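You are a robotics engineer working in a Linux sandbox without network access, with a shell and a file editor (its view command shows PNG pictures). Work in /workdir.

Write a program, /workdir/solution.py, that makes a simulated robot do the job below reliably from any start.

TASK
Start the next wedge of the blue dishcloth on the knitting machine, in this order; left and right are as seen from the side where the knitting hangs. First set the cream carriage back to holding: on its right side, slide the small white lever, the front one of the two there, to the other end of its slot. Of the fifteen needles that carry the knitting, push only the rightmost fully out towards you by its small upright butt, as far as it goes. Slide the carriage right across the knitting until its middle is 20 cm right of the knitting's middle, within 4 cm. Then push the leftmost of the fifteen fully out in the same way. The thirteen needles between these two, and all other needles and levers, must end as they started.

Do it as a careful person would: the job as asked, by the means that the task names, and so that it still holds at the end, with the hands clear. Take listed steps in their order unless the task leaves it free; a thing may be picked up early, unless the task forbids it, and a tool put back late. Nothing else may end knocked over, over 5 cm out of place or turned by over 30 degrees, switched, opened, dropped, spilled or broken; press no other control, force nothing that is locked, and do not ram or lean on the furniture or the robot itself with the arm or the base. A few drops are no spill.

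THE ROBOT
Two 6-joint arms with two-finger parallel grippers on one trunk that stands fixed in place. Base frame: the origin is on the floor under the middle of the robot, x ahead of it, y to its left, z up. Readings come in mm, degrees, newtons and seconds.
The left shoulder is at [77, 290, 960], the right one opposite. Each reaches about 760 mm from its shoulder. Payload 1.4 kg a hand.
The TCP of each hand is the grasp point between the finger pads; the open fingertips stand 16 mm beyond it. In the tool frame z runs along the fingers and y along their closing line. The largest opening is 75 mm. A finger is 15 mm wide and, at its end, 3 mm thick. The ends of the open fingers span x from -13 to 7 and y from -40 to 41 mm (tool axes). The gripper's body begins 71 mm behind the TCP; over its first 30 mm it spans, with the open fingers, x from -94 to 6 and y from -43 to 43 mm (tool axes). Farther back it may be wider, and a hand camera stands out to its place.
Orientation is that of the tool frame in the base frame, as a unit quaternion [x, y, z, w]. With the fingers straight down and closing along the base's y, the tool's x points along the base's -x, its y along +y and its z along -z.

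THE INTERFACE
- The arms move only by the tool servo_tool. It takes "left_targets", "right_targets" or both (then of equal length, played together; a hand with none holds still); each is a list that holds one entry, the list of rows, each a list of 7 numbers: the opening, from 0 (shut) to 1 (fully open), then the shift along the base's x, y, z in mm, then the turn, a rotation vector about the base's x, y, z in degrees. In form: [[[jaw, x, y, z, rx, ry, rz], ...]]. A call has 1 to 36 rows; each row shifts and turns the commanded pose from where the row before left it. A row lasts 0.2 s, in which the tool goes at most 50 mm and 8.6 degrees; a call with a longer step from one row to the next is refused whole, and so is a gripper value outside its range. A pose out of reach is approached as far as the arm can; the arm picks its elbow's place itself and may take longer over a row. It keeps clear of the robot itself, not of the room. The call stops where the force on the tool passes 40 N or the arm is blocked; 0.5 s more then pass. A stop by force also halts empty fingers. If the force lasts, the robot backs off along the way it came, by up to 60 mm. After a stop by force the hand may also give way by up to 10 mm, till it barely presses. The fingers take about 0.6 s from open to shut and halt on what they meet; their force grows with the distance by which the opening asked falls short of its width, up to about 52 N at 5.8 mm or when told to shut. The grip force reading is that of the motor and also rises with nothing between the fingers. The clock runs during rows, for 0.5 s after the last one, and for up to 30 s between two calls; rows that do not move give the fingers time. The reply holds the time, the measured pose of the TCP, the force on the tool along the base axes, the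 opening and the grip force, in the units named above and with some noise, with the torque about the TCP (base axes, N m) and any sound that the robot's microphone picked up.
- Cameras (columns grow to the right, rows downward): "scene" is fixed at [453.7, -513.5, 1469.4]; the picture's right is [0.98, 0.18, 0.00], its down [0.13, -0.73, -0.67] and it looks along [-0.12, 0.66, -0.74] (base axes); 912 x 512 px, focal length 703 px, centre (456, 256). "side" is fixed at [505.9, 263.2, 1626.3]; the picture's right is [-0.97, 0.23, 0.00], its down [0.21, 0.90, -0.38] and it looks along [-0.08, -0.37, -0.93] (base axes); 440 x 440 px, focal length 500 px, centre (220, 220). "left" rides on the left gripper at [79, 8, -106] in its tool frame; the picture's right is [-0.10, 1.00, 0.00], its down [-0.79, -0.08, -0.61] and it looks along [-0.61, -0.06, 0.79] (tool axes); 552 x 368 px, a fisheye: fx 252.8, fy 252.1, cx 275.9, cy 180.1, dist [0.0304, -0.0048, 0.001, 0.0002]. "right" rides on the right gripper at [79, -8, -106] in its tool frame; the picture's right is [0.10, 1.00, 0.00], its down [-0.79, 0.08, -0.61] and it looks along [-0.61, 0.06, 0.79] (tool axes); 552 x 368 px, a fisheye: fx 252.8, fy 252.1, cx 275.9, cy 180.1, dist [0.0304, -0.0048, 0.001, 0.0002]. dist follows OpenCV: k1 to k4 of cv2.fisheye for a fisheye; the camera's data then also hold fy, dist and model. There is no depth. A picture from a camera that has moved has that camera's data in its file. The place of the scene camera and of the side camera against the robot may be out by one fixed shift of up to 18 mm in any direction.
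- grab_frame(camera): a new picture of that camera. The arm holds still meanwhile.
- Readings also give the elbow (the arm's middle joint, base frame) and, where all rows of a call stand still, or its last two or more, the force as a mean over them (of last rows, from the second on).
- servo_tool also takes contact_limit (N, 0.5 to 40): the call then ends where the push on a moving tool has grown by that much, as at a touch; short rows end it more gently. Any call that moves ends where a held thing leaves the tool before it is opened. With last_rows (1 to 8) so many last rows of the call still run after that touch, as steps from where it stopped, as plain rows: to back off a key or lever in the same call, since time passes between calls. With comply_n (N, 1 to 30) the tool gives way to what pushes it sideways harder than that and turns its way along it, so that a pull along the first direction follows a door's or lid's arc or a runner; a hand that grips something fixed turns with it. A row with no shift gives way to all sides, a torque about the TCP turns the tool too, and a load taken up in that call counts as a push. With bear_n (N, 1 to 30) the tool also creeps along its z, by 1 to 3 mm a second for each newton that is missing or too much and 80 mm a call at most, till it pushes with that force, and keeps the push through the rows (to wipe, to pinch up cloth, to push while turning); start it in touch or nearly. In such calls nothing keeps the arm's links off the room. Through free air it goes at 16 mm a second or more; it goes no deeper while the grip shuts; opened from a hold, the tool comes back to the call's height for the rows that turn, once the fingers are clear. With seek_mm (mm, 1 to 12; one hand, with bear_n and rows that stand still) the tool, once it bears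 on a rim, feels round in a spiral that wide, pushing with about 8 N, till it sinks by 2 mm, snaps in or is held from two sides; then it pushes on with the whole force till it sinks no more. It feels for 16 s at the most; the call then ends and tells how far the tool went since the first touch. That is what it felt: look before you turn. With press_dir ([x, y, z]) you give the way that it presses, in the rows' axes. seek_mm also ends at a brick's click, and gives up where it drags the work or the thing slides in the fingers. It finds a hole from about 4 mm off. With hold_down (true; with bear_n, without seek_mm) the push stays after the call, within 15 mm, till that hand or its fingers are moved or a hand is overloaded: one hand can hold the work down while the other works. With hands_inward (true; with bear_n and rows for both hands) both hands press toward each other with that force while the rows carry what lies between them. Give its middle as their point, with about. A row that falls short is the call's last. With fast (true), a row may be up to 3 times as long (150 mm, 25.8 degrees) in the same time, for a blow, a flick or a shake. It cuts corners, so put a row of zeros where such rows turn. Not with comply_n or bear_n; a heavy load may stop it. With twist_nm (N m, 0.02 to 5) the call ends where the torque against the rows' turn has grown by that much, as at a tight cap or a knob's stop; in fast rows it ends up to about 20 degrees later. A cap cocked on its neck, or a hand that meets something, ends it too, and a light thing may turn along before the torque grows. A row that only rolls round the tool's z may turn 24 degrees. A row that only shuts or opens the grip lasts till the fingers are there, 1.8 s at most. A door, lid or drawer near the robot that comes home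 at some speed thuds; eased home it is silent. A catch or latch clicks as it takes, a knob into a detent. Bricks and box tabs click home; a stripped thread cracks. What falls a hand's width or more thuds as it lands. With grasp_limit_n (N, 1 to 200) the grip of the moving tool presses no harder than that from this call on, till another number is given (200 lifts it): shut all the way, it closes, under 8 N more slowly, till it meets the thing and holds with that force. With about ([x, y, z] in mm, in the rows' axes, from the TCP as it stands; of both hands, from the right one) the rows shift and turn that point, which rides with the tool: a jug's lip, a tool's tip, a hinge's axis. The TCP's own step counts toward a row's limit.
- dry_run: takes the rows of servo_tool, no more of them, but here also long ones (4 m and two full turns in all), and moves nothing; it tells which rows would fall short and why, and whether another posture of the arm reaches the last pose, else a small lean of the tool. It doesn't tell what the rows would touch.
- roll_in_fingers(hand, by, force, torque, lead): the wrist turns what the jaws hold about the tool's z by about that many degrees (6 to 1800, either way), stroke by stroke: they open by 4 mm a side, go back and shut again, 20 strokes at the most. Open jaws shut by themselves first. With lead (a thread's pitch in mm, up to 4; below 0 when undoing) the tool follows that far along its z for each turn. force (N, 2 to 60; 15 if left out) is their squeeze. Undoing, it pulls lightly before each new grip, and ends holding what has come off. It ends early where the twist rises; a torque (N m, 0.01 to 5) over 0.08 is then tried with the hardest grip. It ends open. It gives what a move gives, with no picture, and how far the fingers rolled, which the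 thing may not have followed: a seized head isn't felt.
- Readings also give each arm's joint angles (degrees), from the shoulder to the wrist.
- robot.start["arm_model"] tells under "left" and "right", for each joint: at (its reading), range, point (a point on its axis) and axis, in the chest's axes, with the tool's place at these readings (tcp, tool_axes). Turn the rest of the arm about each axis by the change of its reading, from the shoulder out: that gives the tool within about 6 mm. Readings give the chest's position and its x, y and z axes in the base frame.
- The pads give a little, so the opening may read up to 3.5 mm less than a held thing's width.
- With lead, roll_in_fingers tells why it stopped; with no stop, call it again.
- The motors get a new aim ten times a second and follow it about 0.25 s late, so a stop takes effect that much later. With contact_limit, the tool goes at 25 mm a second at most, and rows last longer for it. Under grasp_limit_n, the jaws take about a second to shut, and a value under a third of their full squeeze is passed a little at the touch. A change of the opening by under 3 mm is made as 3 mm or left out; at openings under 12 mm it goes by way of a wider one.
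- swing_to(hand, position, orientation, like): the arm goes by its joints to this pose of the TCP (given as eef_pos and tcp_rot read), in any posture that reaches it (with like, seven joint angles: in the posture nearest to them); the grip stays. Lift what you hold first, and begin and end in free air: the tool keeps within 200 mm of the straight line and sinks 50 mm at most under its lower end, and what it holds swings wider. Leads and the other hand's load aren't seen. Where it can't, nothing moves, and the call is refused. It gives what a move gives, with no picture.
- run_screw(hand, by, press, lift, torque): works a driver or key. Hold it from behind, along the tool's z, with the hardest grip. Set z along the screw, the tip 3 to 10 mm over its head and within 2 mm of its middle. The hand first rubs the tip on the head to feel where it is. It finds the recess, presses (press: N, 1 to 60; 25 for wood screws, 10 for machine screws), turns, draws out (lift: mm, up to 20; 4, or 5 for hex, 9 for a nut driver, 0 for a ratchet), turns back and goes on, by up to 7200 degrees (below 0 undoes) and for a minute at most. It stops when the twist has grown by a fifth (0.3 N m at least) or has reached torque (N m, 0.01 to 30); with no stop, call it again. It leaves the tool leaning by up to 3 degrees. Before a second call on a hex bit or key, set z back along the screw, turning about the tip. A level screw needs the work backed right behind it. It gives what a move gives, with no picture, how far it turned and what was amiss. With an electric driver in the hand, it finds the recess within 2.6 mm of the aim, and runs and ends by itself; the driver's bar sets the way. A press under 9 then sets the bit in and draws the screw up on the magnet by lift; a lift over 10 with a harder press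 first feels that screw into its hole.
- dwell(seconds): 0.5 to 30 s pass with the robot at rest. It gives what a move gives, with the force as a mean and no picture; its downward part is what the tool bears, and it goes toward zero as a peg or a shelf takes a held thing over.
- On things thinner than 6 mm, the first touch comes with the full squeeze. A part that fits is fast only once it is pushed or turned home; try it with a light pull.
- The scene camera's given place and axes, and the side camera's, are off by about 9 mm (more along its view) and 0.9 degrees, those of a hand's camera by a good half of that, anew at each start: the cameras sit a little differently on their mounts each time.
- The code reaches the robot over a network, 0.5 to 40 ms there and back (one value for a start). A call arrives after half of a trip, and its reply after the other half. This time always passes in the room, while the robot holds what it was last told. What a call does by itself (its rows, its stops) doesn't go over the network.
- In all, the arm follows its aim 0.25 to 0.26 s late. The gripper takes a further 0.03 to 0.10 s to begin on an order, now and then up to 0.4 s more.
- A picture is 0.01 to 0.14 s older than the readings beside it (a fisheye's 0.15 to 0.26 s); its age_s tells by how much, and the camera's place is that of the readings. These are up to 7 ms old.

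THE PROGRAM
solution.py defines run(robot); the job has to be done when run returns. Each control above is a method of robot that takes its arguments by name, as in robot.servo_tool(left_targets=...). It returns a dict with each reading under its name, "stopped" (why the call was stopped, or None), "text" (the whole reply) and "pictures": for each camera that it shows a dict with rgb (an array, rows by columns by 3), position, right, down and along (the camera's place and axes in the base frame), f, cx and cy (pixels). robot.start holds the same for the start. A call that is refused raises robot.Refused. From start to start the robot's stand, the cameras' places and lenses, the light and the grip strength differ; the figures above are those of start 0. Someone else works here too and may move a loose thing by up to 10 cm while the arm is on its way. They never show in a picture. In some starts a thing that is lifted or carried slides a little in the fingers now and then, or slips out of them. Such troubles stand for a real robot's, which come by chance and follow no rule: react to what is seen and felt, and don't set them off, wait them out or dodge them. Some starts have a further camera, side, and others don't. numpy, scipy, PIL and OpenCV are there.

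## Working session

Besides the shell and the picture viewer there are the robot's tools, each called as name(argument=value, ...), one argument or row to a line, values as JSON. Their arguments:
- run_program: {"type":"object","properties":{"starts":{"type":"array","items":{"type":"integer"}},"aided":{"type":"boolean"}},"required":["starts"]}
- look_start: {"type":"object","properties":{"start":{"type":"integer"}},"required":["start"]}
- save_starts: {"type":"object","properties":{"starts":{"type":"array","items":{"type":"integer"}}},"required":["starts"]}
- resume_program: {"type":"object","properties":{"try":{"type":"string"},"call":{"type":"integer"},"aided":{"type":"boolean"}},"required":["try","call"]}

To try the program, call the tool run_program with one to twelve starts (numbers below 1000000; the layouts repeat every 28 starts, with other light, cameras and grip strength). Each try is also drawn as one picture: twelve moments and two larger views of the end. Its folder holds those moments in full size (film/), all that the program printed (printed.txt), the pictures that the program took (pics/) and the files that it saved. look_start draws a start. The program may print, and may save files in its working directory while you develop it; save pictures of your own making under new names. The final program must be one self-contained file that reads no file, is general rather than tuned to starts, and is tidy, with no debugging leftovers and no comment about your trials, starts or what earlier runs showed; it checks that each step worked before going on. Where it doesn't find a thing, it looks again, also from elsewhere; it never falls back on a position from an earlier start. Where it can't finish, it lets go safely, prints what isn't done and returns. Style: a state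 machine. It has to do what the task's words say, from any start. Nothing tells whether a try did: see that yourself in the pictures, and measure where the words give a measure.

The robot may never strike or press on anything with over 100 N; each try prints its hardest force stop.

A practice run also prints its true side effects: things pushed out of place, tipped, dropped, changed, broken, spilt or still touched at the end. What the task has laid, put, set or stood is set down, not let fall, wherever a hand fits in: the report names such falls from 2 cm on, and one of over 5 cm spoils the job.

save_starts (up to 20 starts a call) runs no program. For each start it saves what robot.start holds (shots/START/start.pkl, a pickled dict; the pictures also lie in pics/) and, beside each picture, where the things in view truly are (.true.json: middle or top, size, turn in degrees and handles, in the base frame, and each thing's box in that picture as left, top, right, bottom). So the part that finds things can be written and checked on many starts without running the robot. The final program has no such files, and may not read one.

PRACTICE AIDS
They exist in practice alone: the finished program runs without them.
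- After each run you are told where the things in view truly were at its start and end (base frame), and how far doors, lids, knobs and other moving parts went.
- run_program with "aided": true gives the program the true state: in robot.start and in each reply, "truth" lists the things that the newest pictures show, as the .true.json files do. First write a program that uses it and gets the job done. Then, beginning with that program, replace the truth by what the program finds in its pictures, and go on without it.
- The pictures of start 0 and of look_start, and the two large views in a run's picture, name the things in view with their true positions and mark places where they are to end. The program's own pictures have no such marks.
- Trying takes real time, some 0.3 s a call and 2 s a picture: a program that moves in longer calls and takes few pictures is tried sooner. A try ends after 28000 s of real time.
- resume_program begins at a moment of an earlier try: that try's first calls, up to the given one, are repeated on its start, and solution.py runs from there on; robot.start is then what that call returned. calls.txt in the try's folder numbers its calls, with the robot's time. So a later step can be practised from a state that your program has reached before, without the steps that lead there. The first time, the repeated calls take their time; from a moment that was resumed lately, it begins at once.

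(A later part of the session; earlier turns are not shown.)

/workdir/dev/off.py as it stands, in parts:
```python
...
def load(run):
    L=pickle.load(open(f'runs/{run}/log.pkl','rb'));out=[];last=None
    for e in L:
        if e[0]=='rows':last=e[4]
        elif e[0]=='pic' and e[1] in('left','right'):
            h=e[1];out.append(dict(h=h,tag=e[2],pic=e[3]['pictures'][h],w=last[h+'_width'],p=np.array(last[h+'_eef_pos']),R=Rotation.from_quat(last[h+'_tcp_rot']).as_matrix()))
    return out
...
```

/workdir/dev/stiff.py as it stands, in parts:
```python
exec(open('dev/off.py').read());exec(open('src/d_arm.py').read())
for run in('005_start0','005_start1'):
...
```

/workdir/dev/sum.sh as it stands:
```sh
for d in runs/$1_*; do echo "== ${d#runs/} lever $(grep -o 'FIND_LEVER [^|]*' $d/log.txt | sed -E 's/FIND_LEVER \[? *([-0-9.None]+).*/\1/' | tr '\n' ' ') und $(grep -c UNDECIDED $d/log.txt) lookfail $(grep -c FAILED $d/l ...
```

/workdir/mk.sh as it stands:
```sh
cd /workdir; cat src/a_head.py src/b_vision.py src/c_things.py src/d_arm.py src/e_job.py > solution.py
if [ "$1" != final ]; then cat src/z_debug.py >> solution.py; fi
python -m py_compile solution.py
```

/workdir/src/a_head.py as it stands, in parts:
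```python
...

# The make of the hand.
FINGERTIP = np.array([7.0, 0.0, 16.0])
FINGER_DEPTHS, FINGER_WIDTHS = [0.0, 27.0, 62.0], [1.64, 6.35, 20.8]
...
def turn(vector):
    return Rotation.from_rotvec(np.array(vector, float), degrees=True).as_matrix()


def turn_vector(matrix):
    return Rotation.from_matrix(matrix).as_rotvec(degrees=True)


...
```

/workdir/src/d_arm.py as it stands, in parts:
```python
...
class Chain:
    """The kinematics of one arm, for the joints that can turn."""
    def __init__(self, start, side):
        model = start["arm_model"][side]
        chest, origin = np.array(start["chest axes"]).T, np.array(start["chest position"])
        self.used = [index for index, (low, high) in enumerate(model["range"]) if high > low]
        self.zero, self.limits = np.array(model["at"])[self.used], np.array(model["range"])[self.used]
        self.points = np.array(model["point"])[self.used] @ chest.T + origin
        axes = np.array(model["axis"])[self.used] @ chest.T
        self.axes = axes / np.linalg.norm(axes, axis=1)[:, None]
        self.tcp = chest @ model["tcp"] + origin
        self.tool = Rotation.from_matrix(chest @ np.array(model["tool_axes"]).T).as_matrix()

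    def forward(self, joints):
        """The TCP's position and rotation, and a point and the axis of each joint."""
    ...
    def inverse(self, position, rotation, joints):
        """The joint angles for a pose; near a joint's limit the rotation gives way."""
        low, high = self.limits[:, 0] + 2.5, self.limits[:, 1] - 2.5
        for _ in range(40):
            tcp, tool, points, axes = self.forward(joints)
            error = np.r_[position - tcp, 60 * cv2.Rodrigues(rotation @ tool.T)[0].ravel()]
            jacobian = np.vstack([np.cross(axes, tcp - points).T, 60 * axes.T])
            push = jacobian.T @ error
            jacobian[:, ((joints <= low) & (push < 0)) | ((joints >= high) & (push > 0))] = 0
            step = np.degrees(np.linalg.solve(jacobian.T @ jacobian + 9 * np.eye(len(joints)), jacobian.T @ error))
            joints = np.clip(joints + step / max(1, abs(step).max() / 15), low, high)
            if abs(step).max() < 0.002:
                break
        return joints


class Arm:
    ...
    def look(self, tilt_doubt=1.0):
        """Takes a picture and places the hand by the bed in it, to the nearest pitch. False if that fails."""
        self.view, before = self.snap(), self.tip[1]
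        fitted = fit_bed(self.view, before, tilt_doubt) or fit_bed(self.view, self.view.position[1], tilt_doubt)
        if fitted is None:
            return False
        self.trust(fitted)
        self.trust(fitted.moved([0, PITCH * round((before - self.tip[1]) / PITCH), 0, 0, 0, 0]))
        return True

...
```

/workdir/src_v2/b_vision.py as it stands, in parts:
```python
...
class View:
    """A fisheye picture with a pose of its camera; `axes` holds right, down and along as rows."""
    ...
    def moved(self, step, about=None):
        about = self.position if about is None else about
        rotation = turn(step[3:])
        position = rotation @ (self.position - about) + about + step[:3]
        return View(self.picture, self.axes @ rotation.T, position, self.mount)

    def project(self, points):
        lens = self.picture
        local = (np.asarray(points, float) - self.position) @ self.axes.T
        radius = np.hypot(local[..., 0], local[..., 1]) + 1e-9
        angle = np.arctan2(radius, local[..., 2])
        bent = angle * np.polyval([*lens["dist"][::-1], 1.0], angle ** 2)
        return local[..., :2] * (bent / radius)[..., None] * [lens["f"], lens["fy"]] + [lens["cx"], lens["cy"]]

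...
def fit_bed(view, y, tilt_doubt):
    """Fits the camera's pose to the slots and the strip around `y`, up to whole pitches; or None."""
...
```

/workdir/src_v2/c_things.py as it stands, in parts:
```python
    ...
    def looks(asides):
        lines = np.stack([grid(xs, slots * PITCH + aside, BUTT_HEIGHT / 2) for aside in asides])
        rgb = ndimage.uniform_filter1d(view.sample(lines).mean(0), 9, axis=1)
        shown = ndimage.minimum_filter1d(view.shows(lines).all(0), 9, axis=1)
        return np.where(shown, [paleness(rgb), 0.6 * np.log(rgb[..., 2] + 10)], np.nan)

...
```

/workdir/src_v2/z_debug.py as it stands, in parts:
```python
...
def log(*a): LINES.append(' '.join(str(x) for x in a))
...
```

```bash
cd /workdir; python - <<'E'
import pickle,numpy as np
for f in 'a_head','b_vision','c_things','d_arm','e_job': exec(open(f'src/{f}.py').read())
np.set_printoptions(precision=1,suppress=True,linewidth=200)
L=[e for e in pickle.load(open('runs/024_start5005/looks.pkl','rb')) if e['side']=='left']
ims=[]
for e in L[:3]:
    v=View(e['pic'],e['axes'],e['position']);im=cv2.resize(e['pic']['rgb'],None,fx=1.5,fy=1.5)[...,::-1].copy()
    for y in range(250,620,10):
        for x,c in((STRIP_X,(0,0,255)),(-4,(0,255,0))):
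            cv2.circle(im,tuple(int(a) for a in (v.project([x,y,1.3])+.5)*1.5),1,c,-1)
    ims.append(im[:,100:720]);print(e['call'],e['tip'],e['position'])
    for dx in(-20,0,20):
      for dz in(-30,-15,0,15,30):
        f=fit_bed(v.moved([dx,0,dz,0,0,0]),e['tip'][1],3.0)
        if f: print('  ',dx,dz,f.position-v.position,turn_vector(f.axes.T@v.axes))
cv2.imwrite('view/a.png',np.hstack(ims))
E
for d in runs/0{17,18,19,24}*; do grep -m1 -E '^#[0-9]+ l to \[-110' $d/log.txt | sed -E 's/.*jump//' | tr '\n' ' '; done
```

```text
51 [-109.6  438.5   99.8] [-226.4  469.3  176.7]
   -20 -30 [ 4.6 -2.1 -7.2] [0.5 4.4 0.5]
   -20 -15 [ 4.6 -2.1 -7.2] [0.5 4.4 0.5]
   -20 0 [ 4.6 -2.1 -7.2] [0.5 4.4 0.5]
   0 -30 [ 4.6 -2.1 -7.2] [0.5 4.4 0.5]
   0 -15 [ 4.6 -2.1 -7.2] [0.5 4.4 0.5]
   20 -30 [ 4.6 -2.1 -7.2] [0.5 4.4 0.5]
53 [-109.3  402.   101.5] [-225.7  432.9  178.9]
   -20 -30 [  3.5  -8.4 -10.2] [1.  3.8 0.8]
   -20 -15 [  3.5  -8.4 -10.2] [1.  3.8 0.8]
   -20 0 [  3.5  -8.4 -10.2] [1.  3.8 0.8]
   0 -30 [  3.5  -8.4 -10.2] [1.  3.8 0.8]
   0 -15 [  3.5  -8.4 -10.2] [1.  3.8 0.8]
   20 -30 [  3.5  -1.9 -10.2] [0.9 3.8 0.8]
55 [-110.7  494.2   97.4] [-226.5  524.6  176. ]
   -20 -30 [ 6.3 -3.1 -5.9] [ 0.1  4.6 -0.1]
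   -20 -15 [ 8.5 -1.3 -5.2] [-0.3  5.1 -0.4]
   -20 0 [ 8.5 -1.3 -5.2] [-0.3  5.1 -0.4]
   -20 15 [ 8.5 -1.3 -5.2] [-0.3  5.1 -0.4]
   0 -30 [ 6.3 -3.1 -5.9] [ 0.1  4.6 -0.1]
   0 -15 [ 6.3 -3.1 -5.9] [ 0.1  4.6 -0.1]
   20 -30 [ 5.8  3.  -6.2] [ 0.1  4.5 -0.1]
 [-10.2 -1.4 -7.8]  [-7. 0.4 -5.1]  [6.4 2.5 4.5]  [-15.4 -0.8 12.1]  [12.3 1.2 3.8]  [6.5 3. 5.5]  [-15.9 -0.8 11.3]  [13. 0.3 3.7]  [ 0.4 -2.5 6.9]  [7.3 2.1 2.7]  [ 1.7 0.9 -11.6]  [ 2.2 -0.9 -9.1]  [-8.2 -1.5 16.1]  [8.1 0.1 4.3]  [ 4. 2.7 -8.1]  [ 2.7 2.2 -6.2]  [14. -0.7 -0.4]  [-9.7 1.1 16.5]  [-6.8 -0.9 -3.2]  [ 5.7 -3.1 2.9]  [-4.9 1.7 4.7]  [0. 0. 0.]  [-3.6 -2.2 -4.9]  [13.6 1.1 -3.7]  [ 1.3 -1.9 10.9]  [ 14.1 -1.8 -18.7] 
```

View /workdir/view/a.png

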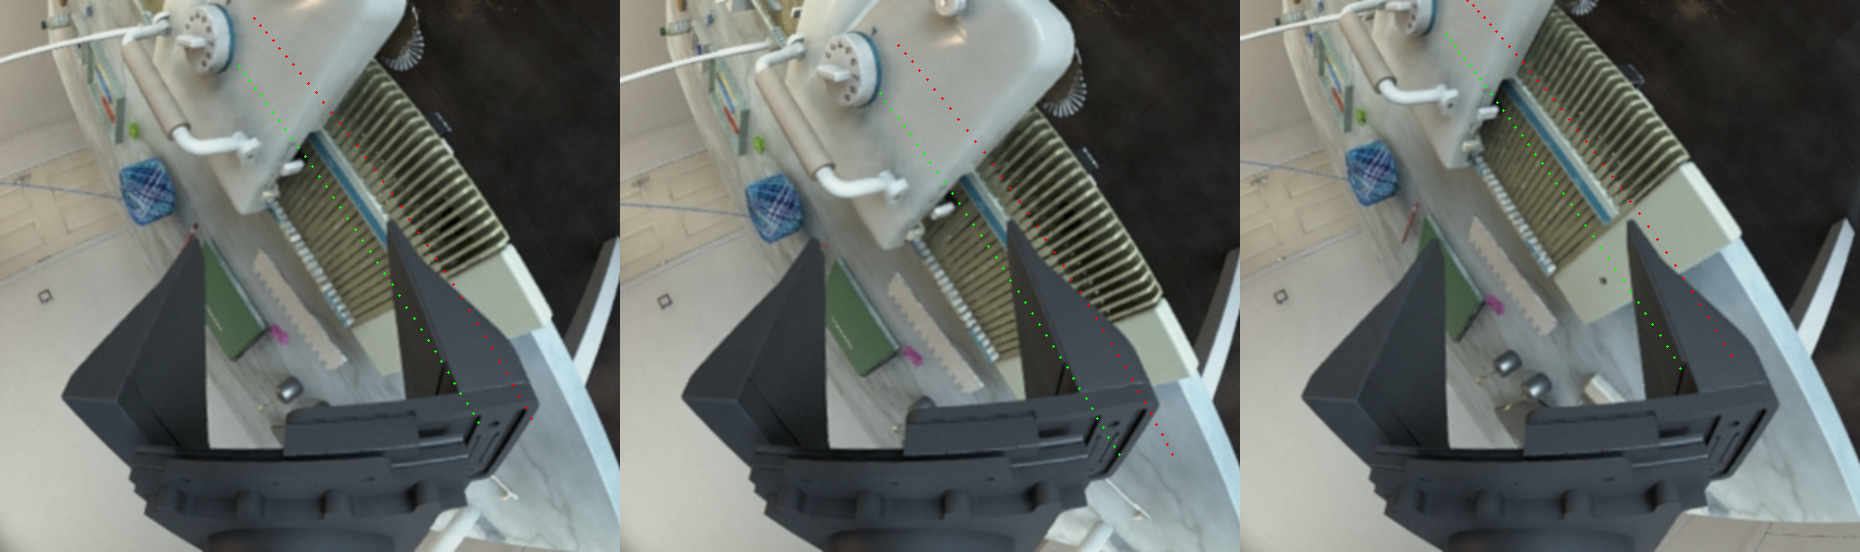

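```bash
cd /workdir; python - <<'E'
p='src/d_arm.py';s=open(p).read()
s=s.replace("""        self.zero, self.limits = np.array(model["at"])[self.used], np.array(model["range"])[self.used]
""","""        self.zero = np.array(model["at"])[self.used]
        self.low, self.high = (np.array(model["range"])[self.used] + [2.5, -2.5]).T
        self.low[ELBOW] = LEAST_BEND
""")
s=s.replace("""        low, high = self.limits[:, 0] + 2.5, self.limits[:, 1] - 2.5
""","")
s=s.replace("((joints <= low) & (push < 0)) | ((joints >= high) & (push > 0))","((joints <= self.low) & (push < 0)) | ((joints >= self.high) & (push > 0))")
s=s.replace("abs(step).max() / 15), low, high)","abs(step).max() / 15), self.low, self.high)")
s=s.replace("60 * cv2.Rod","40 * cv2.Rod").replace("60 * axes.T","40 * axes.T")
s=s.replace("""        fitted = fit_bed(self.view, before, tilt_doubt) or fit_bed(self.view, self.view.position[1], tilt_doubt)
""","""        guesses = (self.view.moved([x, 0, z, 0, 0, 0]) for z in (0, -25, 25) for x in (0, -22, 22))
        fits = (fit_bed(guess, y, tilt_doubt) for guess in guesses for y in (before, guess.position[1]))
        fitted = next(filter(None, fits), None)
""")
open(p,'w').write(s)
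p='src/a_head.py';s=open(p).read()
s=s.replace("# The make of the hand.\n","# The make of the arm and the hand.\nELBOW, LEAST_BEND = 2, 55.0     # the arm is unsteady with a straighter elbow\n")
open(p,'w').write(s)
E
cat > dev/robust.py <<'E'
import pickle,glob,time,sys
for f in 'a_head','b_vision','c_things','d_arm','e_job': exec(open(f'src/{f}.py').read())
np.set_printoptions(precision=1,suppress=True,linewidth=200)
from multiprocessing import Pool
def one(d):
    cv2.setNumThreads(1);rng=np.random.default_rng(len(d));out=[]
    L=pickle.load(open(d+'/looks.pkl','rb'))
    first=[i for i,e in enumerate(L) if e['side']=='left'][:2]
    for i in first+first+list(rng.choice(len(L),6)):
        e=L[i]
        if not e['ok']: continue
        ref=View(e['pic'],e['axes'],e['position'],e['mask'])
        v=ref.moved(np.r_[rng.normal(0,[14,6,16]),rng.normal(0,2.5,3)]);before=e['tip'][1];t=time.time()
        guesses=(v.moved([x,0,z,0,0,0]) for z in (0,-25,25) for x in (0,-22,22))
        n=0;f=None
        for g in guesses:
            for y in (before,g.position[1]):
                n+=1;f=fit_bed(g,y,3.0)
                if f: break
            if f: break
        if f is None: out.append((d,e['call'],n,None,time.time()-t));continue
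        tip=f.position+f.axes.T@ref.axes@(e['tip']-ref.position);dd=tip-e['tip'];dd[1]=(dd[1]+3.25)%6.5-3.25
        out.append((d,e['call'],n,dd,time.time()-t))
    return out
R=sum(Pool(4).map(one,sorted(glob.glob('runs/019*')+glob.glob('runs/024*')+glob.glob('runs/017*'))),[])
print(len(R),'none',sum(r[3] is None for r in R),'first2',sum(r[2]<=2 for r in R),'max time',max(r[4] for r in R))
for r in R:
    if r[3] is None or abs(r[3]).max()>2.5: print(r)
E
nproc; time python dev/robust.py; python - <<'E'
import pickle
for f in 'a_head','b_vision','c_things','d_arm','e_job': exec(open(f'/workdir/src/{f}.py').read())
np.set_printoptions(precision=1,suppress=True,linewidth=200)
st=pickle.load(open('/workdir/shots/0/start.pkl','rb'))
for side,sg in(('left',-1),('right',1)):
  ch=Chain(st,side);o=np.array([620+14,-46.75,795.]);j=np.array(st[side+'_joint angles'])[ch.used]
  R=turn([0,2,0])@AT_NEEDLE[side];y0=91*(sg<0)
  for p in ([-100,y0,100],[0,y0+30*sg,45],[5,y0+50*sg,40],[8,y0,42],[8,y0,5],[-59,y0,0]):
    for _ in range(2): j=ch.inverse(o+p-R@FINGERTIP,R,j)
    t,T,_,_=ch.forward(j);print(side,p,j,'pos err',t+T@FINGERTIP-o-p,'tcp err',t+R@FINGERTIP-o-p,'rot err',turn_vector(T@R.T))
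  if side=='right':
    R=turn([0,2,0])@AT_LEVER
    for p in([-75,60,80],[-75,180,80],[-75,132,52],[-40,172,34]):
      for _ in range(2): j=ch.inverse(o+p-R@FINGERTIP,R,j)
      t,T,_,_=ch.forward(j);print(side,p,j,'pos err',t+T@FINGERTIP-o-p,'rot err',turn_vector(T@R.T))
E
```

```text
2
223 none 0 first2 179 max time 2.397801399230957
left [-100, 91, 100] [ 23.7  34.8  81.   38.7  92.  100.5] pos err [ 0. -0.  0.] tcp err [-0.  0. -0.] rot err [-0. -0.  0.]
left [0, 61, 45] [22.4 64.8 55.  48.6 91.4 99.5] pos err [-72.2  29.7 -87.9] tcp err [-68.9  28.4 -86.4] rot err [ 5.2 12.9  0.2]
left [5, 41, 40] [ 24.1  65.5  55.   45.7  92.2 101.3] pos err [-73.1  32.7 -86.8] tcp err [-70.4  31.4 -85.4] rot err [ 4.6 10.6  0.5]
left [8, 91, 42] [19.1 65.2 55.  48.9 90.  96.5] pos err [-73.3  25.5 -88.2] tcp err [-69.8  24.2 -86.7] rot err [ 4.7 13.8  0.1]
left [8, 91, 5] [19.1 67.5 55.  43.  90.  96.4] pos err [-57.9  20.1 -67.3] tcp err [-55.2  19.2 -66.2] rot err [ 3.6 10.5  0.1]
left [-59, 91, 0] [21.7 50.9 76.9 26.7 91.2 98.7] pos err [-0.  0. -0.] tcp err [ 0. -0.  0.] rot err [ 0.  0. -0.]
right [-100, 0, 100] [ 23.4  34.6  81.3  38.6  91.9 100.2] pos err [0. 0. 0.] tcp err [-0. -0. -0.] rot err [ 0. -0. -0.]
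right [0, 30, 45] [22.1 64.8 55.  48.7 91.3 99.2] pos err [-72.2 -29.4 -88.1] tcp err [-68.8 -28.  -86.6] rot err [-5.2 13.  -0.1]
right [5, 50, 40] [ 23.9  65.5  55.   45.8  92.1 101.1] pos err [-73.1 -32.3 -86.8] tcp err [-70.4 -31.1 -85.4] rot err [-4.6 10.8 -0.5]
right [8, 0, 42] [18.9 65.  55.  48.7 89.9 96.2] pos err [-71.6 -24.5 -86.4] tcp err [-68.1 -23.3 -84.9] rot err [-4.6 13.5 -0.1]
right [8, 0, 5] [18.9 67.4 55.  42.8 89.9 96.2] pos err [-55.8 -19.1 -65. ] tcp err [-53.2 -18.2 -63.9] rot err [-3.4 10.1 -0.1]
right [-59, 0, 0] [21.5 50.7 77.2 26.5 91.  98.5] pos err [-0. -0. -0.] tcp err [0. 0. 0.] rot err [-0.  0.  0.]
right [-75, 60, 80] [23.7 39.8 90.8  4.9 78.6 88. ] pos err [0. 0. 0.] rot err [ 0. -0. -0.]
right [-75, 180, 80] [35.8 53.  67.1 14.3 87.1 96.5] pos err [0. 0. 0.] rot err [ 0. -0. -0.]
right [-75, 132, 52] [31.3 49.4 80.6  4.6 83.9 93.4] pos err [0. 0. 0.] rot err [ 0. -0. -0.]
right [-40, 172, 34] [33.  63.6 57.4 13.5 85.1 94.6] pos err [0. 0. 0.] rot err [ 0. -0. -0.]
real	0m24.905s
user	0m46.995s
sys	0m1.812s
```

```bash
cd /workdir; python - <<'E'
p='src/d_arm.py';s=open(p).read()
a=s.index("            push = jacobian.T @ error");b=s.index("            joints = np.clip(joints + step")
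s=s[:a]+"""            for _ in range(3):
                normal = jacobian.T @ jacobian + 9 * np.eye(len(joints))
                step = np.degrees(np.linalg.solve(normal, jacobian.T @ error))
                jacobian[:, ((joints <= self.low) & (step < 0)) | ((joints >= self.high) & (step > 0))] = 0
"""+s[b:]
s=s.replace("abs(step).max() / 15), self.low","abs(step).max() / 5), self.low")
open(p,'w').write(s)
E
cat > dev/ik.py <<'E'
import pickle
for f in 'a_head','b_vision','c_things','d_arm','e_job': exec(open(f'/workdir/src/{f}.py').read())
np.set_printoptions(precision=1,suppress=True,linewidth=200)
st=pickle.load(open('/workdir/shots/0/start.pkl','rb'))
for side,sg in(('left',-1),('right',1)):
  ch=Chain(st,side);o=np.array([620+14,-46.75,795.]);j=np.array(st[side+'_joint angles'])[ch.used]
  R=turn([0,2,0])@AT_NEEDLE[side];y0=91*(sg<0)
  for p in ([-100,y0,100],[0,y0+30*sg,45],[5,y0+50*sg,40],[8,y0,42],[8,y0,5],[-12,y0,5],[-59,y0,0]):
    j=ch.inverse(o+p-R@FINGERTIP,R,j)
    t,T,_,_=ch.forward(j);print(side,p,j,'pos err',t+T@FINGERTIP-o-p,'tcp err',t+R@FINGERTIP-o-p,'rot err',turn_vector(T@R.T))
E
python dev/ik.py
```

```text
left [-100, 91, 100] [ 23.7  34.8  81.   38.7  92.  100.5] pos err [ 0. -0.  0.] tcp err [-0.  0. -0.] rot err [-0. -0. -0.]
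left [0, 61, 45] [ 22.5  58.7  55.   33.8  91.8 100.5] pos err [ 0.9 -0.2  0.9] tcp err [-0.8  0.3 -0.2] rot err [-2.9 -6.4  1.1]
left [5, 41, 40] [ 24.2  60.2  55.   29.5  92.8 102.3] pos err [ 1.2 -0.3  1.4] tcp err [-1.2  0.5 -0.2] rot err [-4.3 -8.9  1.4]
left [8, 91, 42] [19.3 58.8 55.  34.6 90.4 97.6] pos err [ 0.8 -0.2  0.8] tcp err [-0.7  0.2 -0.1] rot err [-2.2 -5.7  1.1]
left [8, 91, 5] [19.3 62.8 55.  32.  90.4 97.3] pos err [ 0.6 -0.1  0.6] tcp err [-0.6  0.2 -0.1] rot err [-1.6 -4.4  0.9]
left [-12, 91, 5] [19.9 61.7 55.  37.6 90.4 97.1] pos err [ 0. -0.  0.] tcp err [-0.  0. -0.] rot err [-0.1 -0.2  0. ]
left [-59, 91, 0] [21.7 50.9 76.9 26.7 91.2 98.7] pos err [-0.  0. -0.] tcp err [ 0. -0.  0.] rot err [ 0.  0. -0.]
right [-100, 0, 100] [ 23.4  34.6  81.3  38.6  91.9 100.2] pos err [0. 0. 0.] tcp err [-0. -0. -0.] rot err [ 0. -0.  0.]
right [0, 30, 45] [ 22.3  58.7  55.   34.   91.7 100.2] pos err [0.9 0.2 0.9] tcp err [-0.8 -0.3 -0.2] rot err [ 2.8 -6.3 -1.1]
right [5, 50, 40] [ 24.   60.1  55.   29.8  92.7 102.1] pos err [1.1 0.3 1.4] tcp err [-1.1 -0.5 -0.2] rot err [ 4.1 -8.8 -1.4]
right [8, 0, 42] [19.  58.8 55.  34.8 90.3 97.3] pos err [0.8 0.2 0.7] tcp err [-0.7 -0.2 -0.1] rot err [ 2.1 -5.5 -1.1]
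right [8, 0, 5] [19.  62.8 55.  32.2 90.3 97.1] pos err [0.6 0.1 0.6] tcp err [-0.5 -0.2 -0.1] rot err [ 1.6 -4.2 -0.9]
right [-12, 0, 5] [19.6 61.7 55.  37.8 90.2 96.8] pos err [0. 0. 0.] tcp err [-0. -0. -0.] rot err [ 0. -0. -0.]
right [-59, 0, 0] [21.5 50.7 77.2 26.5 91.  98.5] pos err [-0. -0. -0.] tcp err [0. 0. 0.] rot err [-0.  0.  0.]
```

```bash
cd /workdir; sh mk.sh; python - <<'E'
import json,glob
out={}
for s in range(28):
    for f in glob.glob(f'shots/{s}/**/*.true.json',recursive=True):
        d=json.load(open(f));d=d if isinstance(d,list) else d.get('things',d)
        c=[t for t in d if isinstance(t,dict) and t.get('name')=='carriage']
        if c: out.setdefault(tuple(c[0].get('middle')),[]).append(s);break
print(out)
E
cat >> dev/sum.sh <<'E'
for d in runs/$1_*; do grep -oE 'jump \[[^]]*\]' $d/log.txt | tr -d '[]' | awk '{m=sqrt($2*$2+$4*$4); if(m>6) printf "%.0f ", m} END{printf "| "}'; done; echo
E
```

```text
Traceback (most recent call last):
  File "<stdin>", line 7, in <module>
TypeError: 'NoneType' object is not iterable
```

run_program(
  starts=[4004,5005,12012,8008],
)

```text
start 4004: the program ran to its end; ended at 167 s after 106 calls; force stops 0; side effects: none; picture: runs/028_start4004/film.png
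truly, at the start (base frame, mm): right hold lever middle [574.0, 147.0, 805.0], slid to 13.0 (shut 0.0, open 13.0); carriage middle [544.0, 226.0, 813.0], slid to -276.0 (shut -440.0, open 440.0); fifteenth left needle middle [583.0, 44.0, 795.0], slid to 22.5 (shut 0.0, open 70.0); knitting middle [507.0, -2.0, 756.0], its own corners [[499.0, 25.0, 718.0], [508.0, -53.0, 745.0], [508.0, -50.0, 781.0], [508.0, 46.0, 781.0]], 20% lying open; cast-on comb middle [506.0, -30.0, 720.0], turned -90.0 degrees; fifth left needle middle [583.0, -21.0, 795.0], slid to 22.2 (shut 0.0, open 70.0); ninth left needle middle [583.0, 5.0, 795.0], slid to 22.2 (shut 0.0, open 70.0); thirteenth left needle middle [583.0, 31.0, 795.0], slid to 22.2 (shut 0.0, open 70.0); fourteenth left needle middle [583.0, 38.0, 795.0], slid to 22.2 (shut 0.0, open 70.0); comb's hanging weight middle [508.0, -35.0, 668.0], turned -99.0 degrees; units knob middle [676.0, -113.0, 820.0], turned to 324.0 degrees (shut 0.0, open 360.0); tens knob middle [676.0, -97.0, 820.0], turned to 72.0 degrees (shut 0.0, open 360.0); counter trip lever middle [676.0, -141.0, 813.0], turned to 0.0 degrees (shut 0.0, open 62.0); hundreds knob middle [676.0, -80.0, 820.0], turned to 0.0 degrees (shut 0.0, open 360.0); twenty-fourth left needle middle [606.0, 103.0, 795.0], slid to 0.0 (shut 0.0, open 70.0); twenty-fifth left needle middle [606.0, 109.0, 795.0], slid to 0.0 (shut 0.0, open 70.0)
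truly, at the end (base frame, mm): right hold lever middle [587.0, -264.0, 805.0], slid to 0.0 (shut 0.0, open 13.0); first left needle middle [536.0, -47.0, 795.0], slid to 69.5 (shut 0.0, open 70.0); carriage middle [544.0, -185.0, 813.0], slid to 135.4 (shut -440.0, open 440.0); fifteenth left needle middle [536.0, 44.0, 795.0], slid to 69.5 (shut 0.0, open 70.0); fifteenth left needle latch middle [471.0, 44.0, 790.0], turned to 16.3 degrees (shut 14.0, open 172.0); eleventh left needle latch middle [518.0, 18.0, 790.0], turned to 17.0 degrees (shut 14.0, open 172.0); tenth left needle latch middle [518.0, 12.0, 790.0], turned to 17.0 degrees (shut 14.0, open 172.0); ninth left needle latch middle [518.0, 5.0, 790.0], turned to 16.4 degrees (shut 14.0, open 172.0); eighth left needle latch middle [518.0, -1.0, 790.0], turned to 17.0 degrees (shut 14.0, open 172.0); seventh left needle latch middle [518.0, -8.0, 790.0], turned to 17.0 degrees (shut 14.0, open 172.0); sixth left needle latch middle [518.0, -14.0, 790.0], turned to 14.7 degrees (shut 14.0, open 172.0); fifth left needle latch middle [518.0, -21.0, 790.0], turned to 16.3 degrees (shut 14.0, open 172.0); first left needle latch middle [480.0, -47.0, 790.0], turned to 169.6 degrees (shut 14.0, open 172.0); fourth left needle latch middle [518.0, -27.0, 790.0], turned to 16.4 degrees (shut 14.0, open 172.0); knitting middle [507.0, -2.0, 756.0], its own corners [[499.0, 25.0, 718.0], [508.0, -53.0, 745.0], [508.0, -50.0, 781.0], [508.0, 46.0, 781.0]], 20% lying open; third left needle latch middle [518.0, -34.0, 790.0], turned to 16.4 degrees (shut 14.0, open 172.0)
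truly, parts that move: right hold lever slides from 0 (shut) to 13 (open) mm: 13 at the start, -0 to 13 on the way, 0 at the end; carriage slides from -440 (shut) to 440 (open) mm: -276 at the start, -276.2 to 135.4 on the way, 135.4 at the end; fifteenth left needle slides from 0 (shut) to 70 (open) mm: 22.5 at the start, 22.1 to 69.5 on the way, 69.5 at the end; fifth left needle slides from 0 (shut) to 70 (open) mm: 22.2 at the start, 22.1 to 22.2 on the way, 22.1 at the end; ninth left needle slides from 0 (shut) to 70 (open) mm: 22.2 at the start, 22.1 to 22.2 on the way, 22.1 at the end; thirteenth left needle slides from 0 (shut) to 70 (open) mm: 22.2 at the start, 22.2 to 22.2 on the way, 22.2 at the end; fourteenth left needle slides from 0 (shut) to 70 (open) mm: 22.2 at the start, 22.2 to 22.2 on the way, 22.2 at the end; units knob turns from 0 (shut) to 360 (open) degrees: 324 at the start, 324 to 324 on the way, 324 at the end
The next wedge is started.

start 5005: the program ran to its end; ended at 157 s after 96 calls; force stops 0; side effects: none; picture: runs/028_start5005/film.png
truly, at the start (base frame, mm): right hold lever middle [524.0, 147.0, 805.0], slid to 13.0 (shut 0.0, open 13.0); first left needle middle [533.0, -47.0, 795.0], slid to 22.2 (shut 0.0, open 70.0); carriage middle [494.0, 226.0, 813.0], slid to -276.0 (shut -440.0, open 440.0); fifteenth left needle middle [533.0, 44.0, 795.0], slid to 22.5 (shut 0.0, open 70.0); knitting middle [457.0, -2.0, 756.0], its own corners [[449.0, 25.0, 718.0], [458.0, -53.0, 745.0], [458.0, -50.0, 781.0], [458.0, 46.0, 781.0]], 20% lying open; second left needle middle [533.0, -40.0, 795.0], slid to 22.2 (shut 0.0, open 70.0); third left needle middle [533.0, -34.0, 795.0], slid to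 22.2 (shut 0.0, open 70.0); fourth left needle middle [533.0, -27.0, 795.0], slid to 22.2 (shut 0.0, open 70.0); fifth left needle middle [533.0, -21.0, 795.0], slid to 22.2 (shut 0.0, open 70.0); sixth left needle middle [533.0, -14.0, 795.0], slid to 22.2 (shut 0.0, open 70.0); seventh left needle middle [533.0, -8.0, 795.0], slid to 22.2 (shut 0.0, open 70.0); eighth left needle middle [533.0, -1.0, 795.0], slid to 22.2 (shut 0.0, open 70.0); ninth left needle middle [533.0, 5.0, 795.0], slid to 22.2 (shut 0.0, open 70.0); cast-on comb middle [456.0, -30.0, 720.0], turned -90.0 degrees; sixth right needle middle [556.0, -86.0, 795.0], slid to 0.0 (shut 0.0, open 70.0); seventh right needle middle [556.0, -92.0, 795.0], slid to 0.0 (shut 0.0, open 70.0)
truly, at the end (base frame, mm): right hold lever middle [537.0, -263.0, 805.0], slid to 0.0 (shut 0.0, open 13.0); first left needle middle [486.0, -47.0, 795.0], slid to 69.5 (shut 0.0, open 70.0); carriage middle [494.0, -184.0, 813.0], slid to 134.2 (shut -440.0, open 440.0); fifteenth left needle middle [486.0, 44.0, 795.0], slid to 69.2 (shut 0.0, open 70.0); fifteenth left needle latch middle [421.0, 44.0, 790.0], turned to 16.3 degrees (shut 14.0, open 172.0); tenth left needle latch middle [468.0, 12.0, 790.0], turned to 17.0 degrees (shut 14.0, open 172.0); ninth left needle latch middle [468.0, 5.0, 790.0], turned to 16.4 degrees (shut 14.0, open 172.0); eighth left needle latch middle [468.0, -1.0, 790.0], turned to 17.1 degrees (shut 14.0, open 172.0); seventh left needle latch middle [468.0, -8.0, 790.0], turned to 17.1 degrees (shut 14.0, open 172.0); sixth left needle latch middle [468.0, -14.0, 790.0], turned to 16.3 degrees (shut 14.0, open 172.0); fifth left needle latch middle [468.0, -21.0, 790.0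], turned to 14.7 degrees (shut 14.0, open 172.0); first left needle latch middle [430.0, -47.0, 790.0], turned to 169.5 degrees (shut 14.0, open 172.0); fourth left needle latch middle [468.0, -27.0, 790.0], turned to 16.4 degrees (shut 14.0, open 172.0); twenty-ninth left needle middle [556.0, 135.0, 795.0], slid to 0.0 (shut 0.0, open 70.0); twenty-eighth left needle middle [556.0, 129.0, 795.0], slid to 0.0 (shut 0.0, open 70.0); thirtieth left needle middle [556.0, 142.0, 795.0], slid to 0.0 (shut 0.0, open 70.0)
truly, parts that move: right hold lever slides from 0 (shut) to 13 (open) mm: 13 at the start, -0 to 13 on the way, 0 at the end; first left needle slides from 0 (shut) to 70 (open) mm: 22.2 at the start, 22.2 to 69.5 on the way, 69.5 at the end; carriage slides from -440 (shut) to 440 (open) mm: -276 at the start, -276.1 to 134.2 on the way, 134.2 at the end; fifteenth left needle slides from 0 (shut) to 70 (open) mm: 22.5 at the start, 22.1 to 69.5 on the way, 69.2 at the end; second left needle slides from 0 (shut) to 70 (open) mm: 22.2 at the start, 22.1 to 22.2 on the way, 22.1 at the end; third left needle slides from 0 (shut) to 70 (open) mm: 22.2 at the start, 22.1 to 22.2 on the way, 22.1 at the end; fourth left needle slides from 0 (shut) to 70 (open) mm: 22.2 at the start, 22.1 to 22.2 on the way, 22.1 at the end; fifth left needle slides from 0 (shut) to 70 (open) mm: 22.2 at the start, 22.2 to 22.2 on the way, 22.2 at the end
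The next wedge is started.

start 12012: the program ran to its end; ended at 229 s after 149 calls; force stops 0; side effects: none; picture: runs/028_start12012/film.png
truly, at the start (base frame, mm): right hold lever middle [574.0, 147.0, 805.0], slid to 13.0 (shut 0.0, open 13.0); first left needle middle [583.0, -47.0, 795.0], slid to 22.2 (shut 0.0, open 70.0); carriage middle [544.0, 226.0, 813.0], slid to -276.0 (shut -440.0, open 440.0); fifteenth left needle middle [583.0, 44.0, 795.0], slid to 22.5 (shut 0.0, open 70.0); stitch dial middle [551.0, 226.0, 834.0], turned to 120.0 degrees (shut 0.0, open 240.0); knitting middle [507.0, -2.0, 756.0], its own corners [[499.0, 25.0, 718.0], [508.0, -53.0, 745.0], [508.0, -50.0, 781.0], [508.0, 46.0, 781.0]], 20% lying open; carriage handle middle [587.0, 226.0, 861.0], turned to 0.0 degrees (shut 0.0, open 80.0); cast-on comb middle [506.0, -30.0, 720.0], turned -90.0 degrees; second left needle middle [583.0, -40.0, 795.0], slid to 22.2 (shut 0.0, open 70.0); third left needle middle [583.0, -34.0, 795.0], slid to 22.2 (shut 0.0, open 70.0); fourth left needle middle [583.0, -27.0, 795.0], slid to 22.2 (shut 0.0, open 70.0); fifth left needle middle [583.0, -21.0, 795.0], slid to 22.2 (shut 0.0, open 70.0); sixth left needle middle [583.0, -14.0, 795.0], slid to 22.2 (shut 0.0, open 70.0); seventh left needle middle [583.0, -8.0, 795.0], slid to 22.2 (shut 0.0, open 70.0); eleventh right needle middle [606.0, -118.0, 795.0], slid to 0.0 (shut 0.0, open 70.0); tenth right needle middle [606.0, -112.0, 795.0], slid to 0.0 (shut 0.0, open 70.0)
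truly, at the end (base frame, mm): right hold lever middle [587.0, -262.0, 805.0], slid to 0.0 (shut 0.0, open 13.0); first left needle middle [536.0, -47.0, 795.0], slid to 69.5 (shut 0.0, open 70.0); carriage middle [544.0, -184.0, 813.0], slid to 133.7 (shut -440.0, open 440.0); fifteenth left needle middle [536.0, 44.0, 795.0], slid to 69.5 (shut 0.0, open 70.0); fifteenth left needle latch middle [471.0, 44.0, 790.0], turned to 16.3 degrees (shut 14.0, open 172.0); tenth left needle latch middle [518.0, 12.0, 790.0], turned to 17.1 degrees (shut 14.0, open 172.0); eighth left needle latch middle [518.0, -1.0, 790.0], turned to 17.1 degrees (shut 14.0, open 172.0); seventh left needle latch middle [518.0, -8.0, 790.0], turned to 17.1 degrees (shut 14.0, open 172.0); sixth left needle latch middle [518.0, -14.0, 790.0], turned to 14.7 degrees (shut 14.0, open 172.0); first left needle latch middle [480.0, -47.0, 790.0], turned to 169.5 degrees (shut 14.0, open 172.0); fifth left needle latch middle [518.0, -21.0, 790.0], turned to 16.4 degrees (shut 14.0, open 172.0); fourth left needle latch middle [518.0, -27.0, 790.0], turned to 16.4 degrees (shut 14.0, open 172.0); third left needle latch middle [518.0, -34.0, 790.0], turned to 16.9 degrees (shut 14.0, open 172.0); knitting middle [507.0, -2.0, 756.0], its own corners [[499.0, 25.0, 718.0], [508.0, -53.0, 745.0], [508.0, -50.0, 781.0], [508.0, 46.0, 781.0]], 20% lying open; second left needle latch middle [518.0, -40.0, 790.0], turned to 17.0 degrees (shut 14.0, open 172.0); fourteenth left needle middle [583.0, 38.0, 795.0], slid to 22.2 (shut 0.0, open 70.0)
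truly, parts that move: right hold lever slides from 0 (shut) to 13 (open) mm: 13 at the start, -0 to 13 on the way, 0 at the end; first left needle slides from 0 (shut) to 70 (open) mm: 22.2 at the start, 22.2 to 69.5 on the way, 69.5 at the end; carriage slides from -440 (shut) to 440 (open) mm: -276 at the start, -276.3 to 133.7 on the way, 133.7 at the end; fifteenth left needle slides from 0 (shut) to 70 (open) mm: 22.5 at the start, 22.1 to 69.5 on the way, 69.5 at the end; stitch dial turns from 0 (shut) to 240 (open) degrees: 120 at the start, 120 to 120 on the way, 120 at the end; carriage handle turns from 0 (shut) to 80 (open) degrees: 0 at the start, 0 to 0 on the way, 0 at the end; second left needle slides from 0 (shut) to 70 (open) mm: 22.2 at the start, 22.2 to 22.2 on the way, 22.2 at the end; third left needle slides from 0 (shut) to 70 (open) mm: 22.2 at the start, 22.2 to 22.2 on the way, 22.2 at the end
The next wedge is started.

start 8008: the program ran to its end; ended at 200 s after 129 calls; force stops 0; side effects: none; picture: runs/028_start8008/film.png
truly, at the start (base frame, mm): right hold lever middle [574.0, 147.0, 805.0], slid to 13.0 (shut 0.0, open 13.0); first left needle middle [583.0, -47.0, 795.0], slid to 22.2 (shut 0.0, open 70.0); carriage middle [544.0, 226.0, 813.0], slid to -276.0 (shut -440.0, open 440.0); fifteenth left needle middle [583.0, 44.0, 795.0], slid to 22.5 (shut 0.0, open 70.0); stitch dial middle [551.0, 226.0, 834.0], turned to 120.0 degrees (shut 0.0, open 240.0); carriage handle middle [587.0, 226.0, 861.0], turned to 0.0 degrees (shut 0.0, open 80.0); knitting middle [507.0, -2.0, 756.0], its own corners [[499.0, 25.0, 718.0], [508.0, -53.0, 745.0], [508.0, -50.0, 781.0], [508.0, 46.0,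 781.0]], 20% lying open; cast-on comb middle [506.0, -30.0, 720.0], turned -90.0 degrees; right slip lever middle [613.0, 127.0, 816.0], slid to 0.0 (shut 0.0, open 13.0); twenty-eighth left needle middle [606.0, 129.0, 795.0], slid to 0.0 (shut 0.0, open 70.0); second left needle middle [583.0, -40.0, 795.0], slid to 22.2 (shut 0.0, open 70.0); fourteenth left needle middle [583.0, 38.0, 795.0], slid to 22.2 (shut 0.0, open 70.0); twenty-seventh left needle middle [606.0, 122.0, 795.0], slid to 0.0 (shut 0.0, open 70.0); third left needle middle [583.0, -34.0, 795.0], slid to 22.2 (shut 0.0, open 70.0); twenty-sixth left needle middle [606.0, 116.0, 795.0], slid to 0.0 (shut 0.0, open 70.0); fourth left needle middle [583.0, -27.0, 795.0], slid to 22.2 (shut 0.0, open 70.0)
truly, at the end (base frame, mm): right hold lever middle [587.0, -275.0, 805.0], slid to 0.0 (shut 0.0, open 13.0); first left needle middle [536.0, -47.0, 795.0], slid to 69.5 (shut 0.0, open 70.0); carriage middle [544.0, -196.0, 813.0], slid to 146.1 (shut -440.0, open 440.0); fifteenth left needle middle [536.0, 44.0, 795.0], slid to 69.5 (shut 0.0, open 70.0); fifteenth left needle latch middle [471.0, 44.0, 790.0], turned to 16.3 degrees (shut 14.0, open 172.0); eleventh left needle latch middle [518.0, 18.0, 790.0], turned to 17.0 degrees (shut 14.0, open 172.0); tenth left needle latch middle [518.0, 12.0, 790.0], turned to 17.0 degrees (shut 14.0, open 172.0); ninth left needle latch middle [518.0, 5.0, 790.0], turned to 16.4 degrees (shut 14.0, open 172.0); eighth left needle latch middle [518.0, -1.0, 790.0], turned to 17.1 degrees (shut 14.0, open 172.0); seventh left needle latch middle [518.0, -8.0, 790.0], turned to 17.1 degrees (shut 14.0, open 172.0); sixth left needle latch middle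 [518.0, -14.0, 790.0], turned to 14.7 degrees (shut 14.0, open 172.0); fifth left needle latch middle [518.0, -21.0, 790.0], turned to 16.4 degrees (shut 14.0, open 172.0); first left needle latch middle [480.0, -47.0, 790.0], turned to 169.5 degrees (shut 14.0, open 172.0); fourth left needle latch middle [518.0, -27.0, 790.0], turned to 16.4 degrees (shut 14.0, open 172.0); knitting middle [507.0, -2.0, 756.0], its own corners [[499.0, 25.0, 718.0], [508.0, -53.0, 745.0], [508.0, -50.0, 781.0], [508.0, 46.0, 781.0]], 20% lying open; third left needle latch middle [518.0, -34.0, 790.0], turned to 16.8 degrees (shut 14.0, open 172.0)
truly, parts that move: right hold lever slides from 0 (shut) to 13 (open) mm: 13 at the start, -0 to 13 on the way, 0 at the end; first left needle slides from 0 (shut) to 70 (open) mm: 22.2 at the start, 22.2 to 69.5 on the way, 69.5 at the end; carriage slides from -440 (shut) to 440 (open) mm: -276 at the start, -276.2 to 146.1 on the way, 146.1 at the end; fifteenth left needle slides from 0 (shut) to 70 (open) mm: 22.5 at the start, 22.1 to 69.5 on the way, 69.5 at the end; stitch dial turns from 0 (shut) to 240 (open) degrees: 120 at the start, 120 to 120 on the way, 120 at the end; carriage handle turns from 0 (shut) to 80 (open) degrees: 0 at the start, 0 to 0 on the way, 0 at the end; right slip lever slides from 0 (shut) to 13 (open) mm: 0 at the start, 0 to 0 on the way, 0 at the end; twenty-eighth left needle slides from 0 (shut) to 70 (open) mm: 0 at the start, 0 to 0 on the way, 0 at the end
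The next wedge is started.
```

```bash
cd /workdir; sh dev/sum.sh 028; tail -22 runs/028_start4004/log.txt | sed -E 's/sag \[[^]]*\]//;s/F \[[^]]*\]//'| cut -c1-150
```

```text
== 028_start12012 lever -60.5 -46.5  und 0 lookfail 0 mountfail 0 carNone 1 nan 1  False right [11.4 2.7 8.5]  False right [13.2 4.7 10.1]  True right [6.1 1.1 4.9]  True left [ 8.5 -1.2 5.9]  pushes 1 z 8.8 1.6 0.2 -0.2 0.5 
== 028_start4004 lever -59.5 -46.5  und 2 lookfail 0 mountfail 0 carNone 1 nan 0  True right [7.2 0.7 5.2]  True left [ 8.2 -1. 4.9]  pushes 1 z 4.2 1.6 -0.1 -0.6 0.4 
== 028_start5005 lever -60.5 -48.  und 0 lookfail 0 mountfail 0 carNone 1 nan 0  True right [10.3 1.7 5.2]  True left [ 8.8 -1.9 5.1]  pushes 1 z 5. 5.8 6.1 7.8 9.3 
== 028_start8008 lever -59. -46.5  und 2 lookfail 0 mountfail 0 carNone 1 nan 0  False right [4.8 0.5 5.3]  False right [5.2 0.6 9.3]  True right [7. 1.8 5.3]  True left [ 8.1 -1.6 4.9]  pushes 1 z 3.7 1.2 -0.4 -0.7 0.3 
19 | 7 | 16 7 | 11 | 
#82 l to [-118. 129.7 17. ] miss [15.1 22.5 -0.1]  
#83 l to [-118. 31.2 17. ] miss [20.5 20. -0.6]  
#84 l to [-118. -67.3 17. ] miss [15.5 12.2 0.4]  
#85 l to [-102.5 -25.1 42. ] miss [ 1.1 -0.5 -1.7]  
#86 l to [-70. 9.9 65. ] miss [ 1.2 0.3 -1. ]   | look [-69.9 8.6 63.7] jump [-1.2 -1.6 -0.3]
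FIND_CARRIAGE -58.2 | look [-69.9 8.6 63.7] jump [0.1 0. 0. ] sight True 6.5
#89 l to [ 0. 61. 45.] miss [ 4.7 -1.2 3. ]   | look [ 7.7 58.9 48.7] jump [ 2.9 -0.9 0.7]
BUTT_PLACES [0.1]
#91 l to [ 8.1 94.6 42. ] miss [ 3. -1.4 0.2]  
#92 l to [ 8.1 89.6 24. ] miss [ 6.2 -2.1 6.7]   | look [15.2 88.1 30.5] jump [ 0.9 0.6 -0.3]
#94 l to [ 8.1 94.6 35. ] miss [-3.6 -0.1 -7. ]  
#95 l to [ 8.1 89.6 17. ] miss [-1. 0.8 -2.6]   | look [ 7.2 90.5 14.3] jump [ 0. 0.1 -0.1]
#97 l to [ 8.1 94.6 23. ] miss [-1.3 0.3 -6. ]  
#98 l to [ 8.1 89.6 5. ] miss [-0. 0.2 0. ]   | look [ 8.2 90. 4.9] jump [ 0.2 0.1 -0.1]
LANDED True left [ 8.2 -1. 4.9]
#100 l to [-59.5 85.6 0. ] miss [15.9 5.2 4.9]  
#101 l to [-42.6 90.8 29.9] miss [-0.3 3.2 -3.6]  
#102 l to [ 0. 61. 45.] miss [-2.1 -0.6 -3.3]   | look [-2.6 60. 41.6] jump [-0.4 -0.4 -0.1]
BUTT_PLACES [-47.9]
#104 l to [ 0. 61. 45.] miss [-0.3 -0.1 -2. ]   | look [-1.3 59. 43. ] jump [-1. -1.9 -0. ]
BUTT_PLACES [-47.4 0.1 0.4 0.1 0.4 0.4 0.4 0.1 0.1 0.4 0.1 0.1 -0.1 0.1 -47.4]
#106 l to [-220. 169. 130.] miss [-0.8 -0.8 -2. ]  
```

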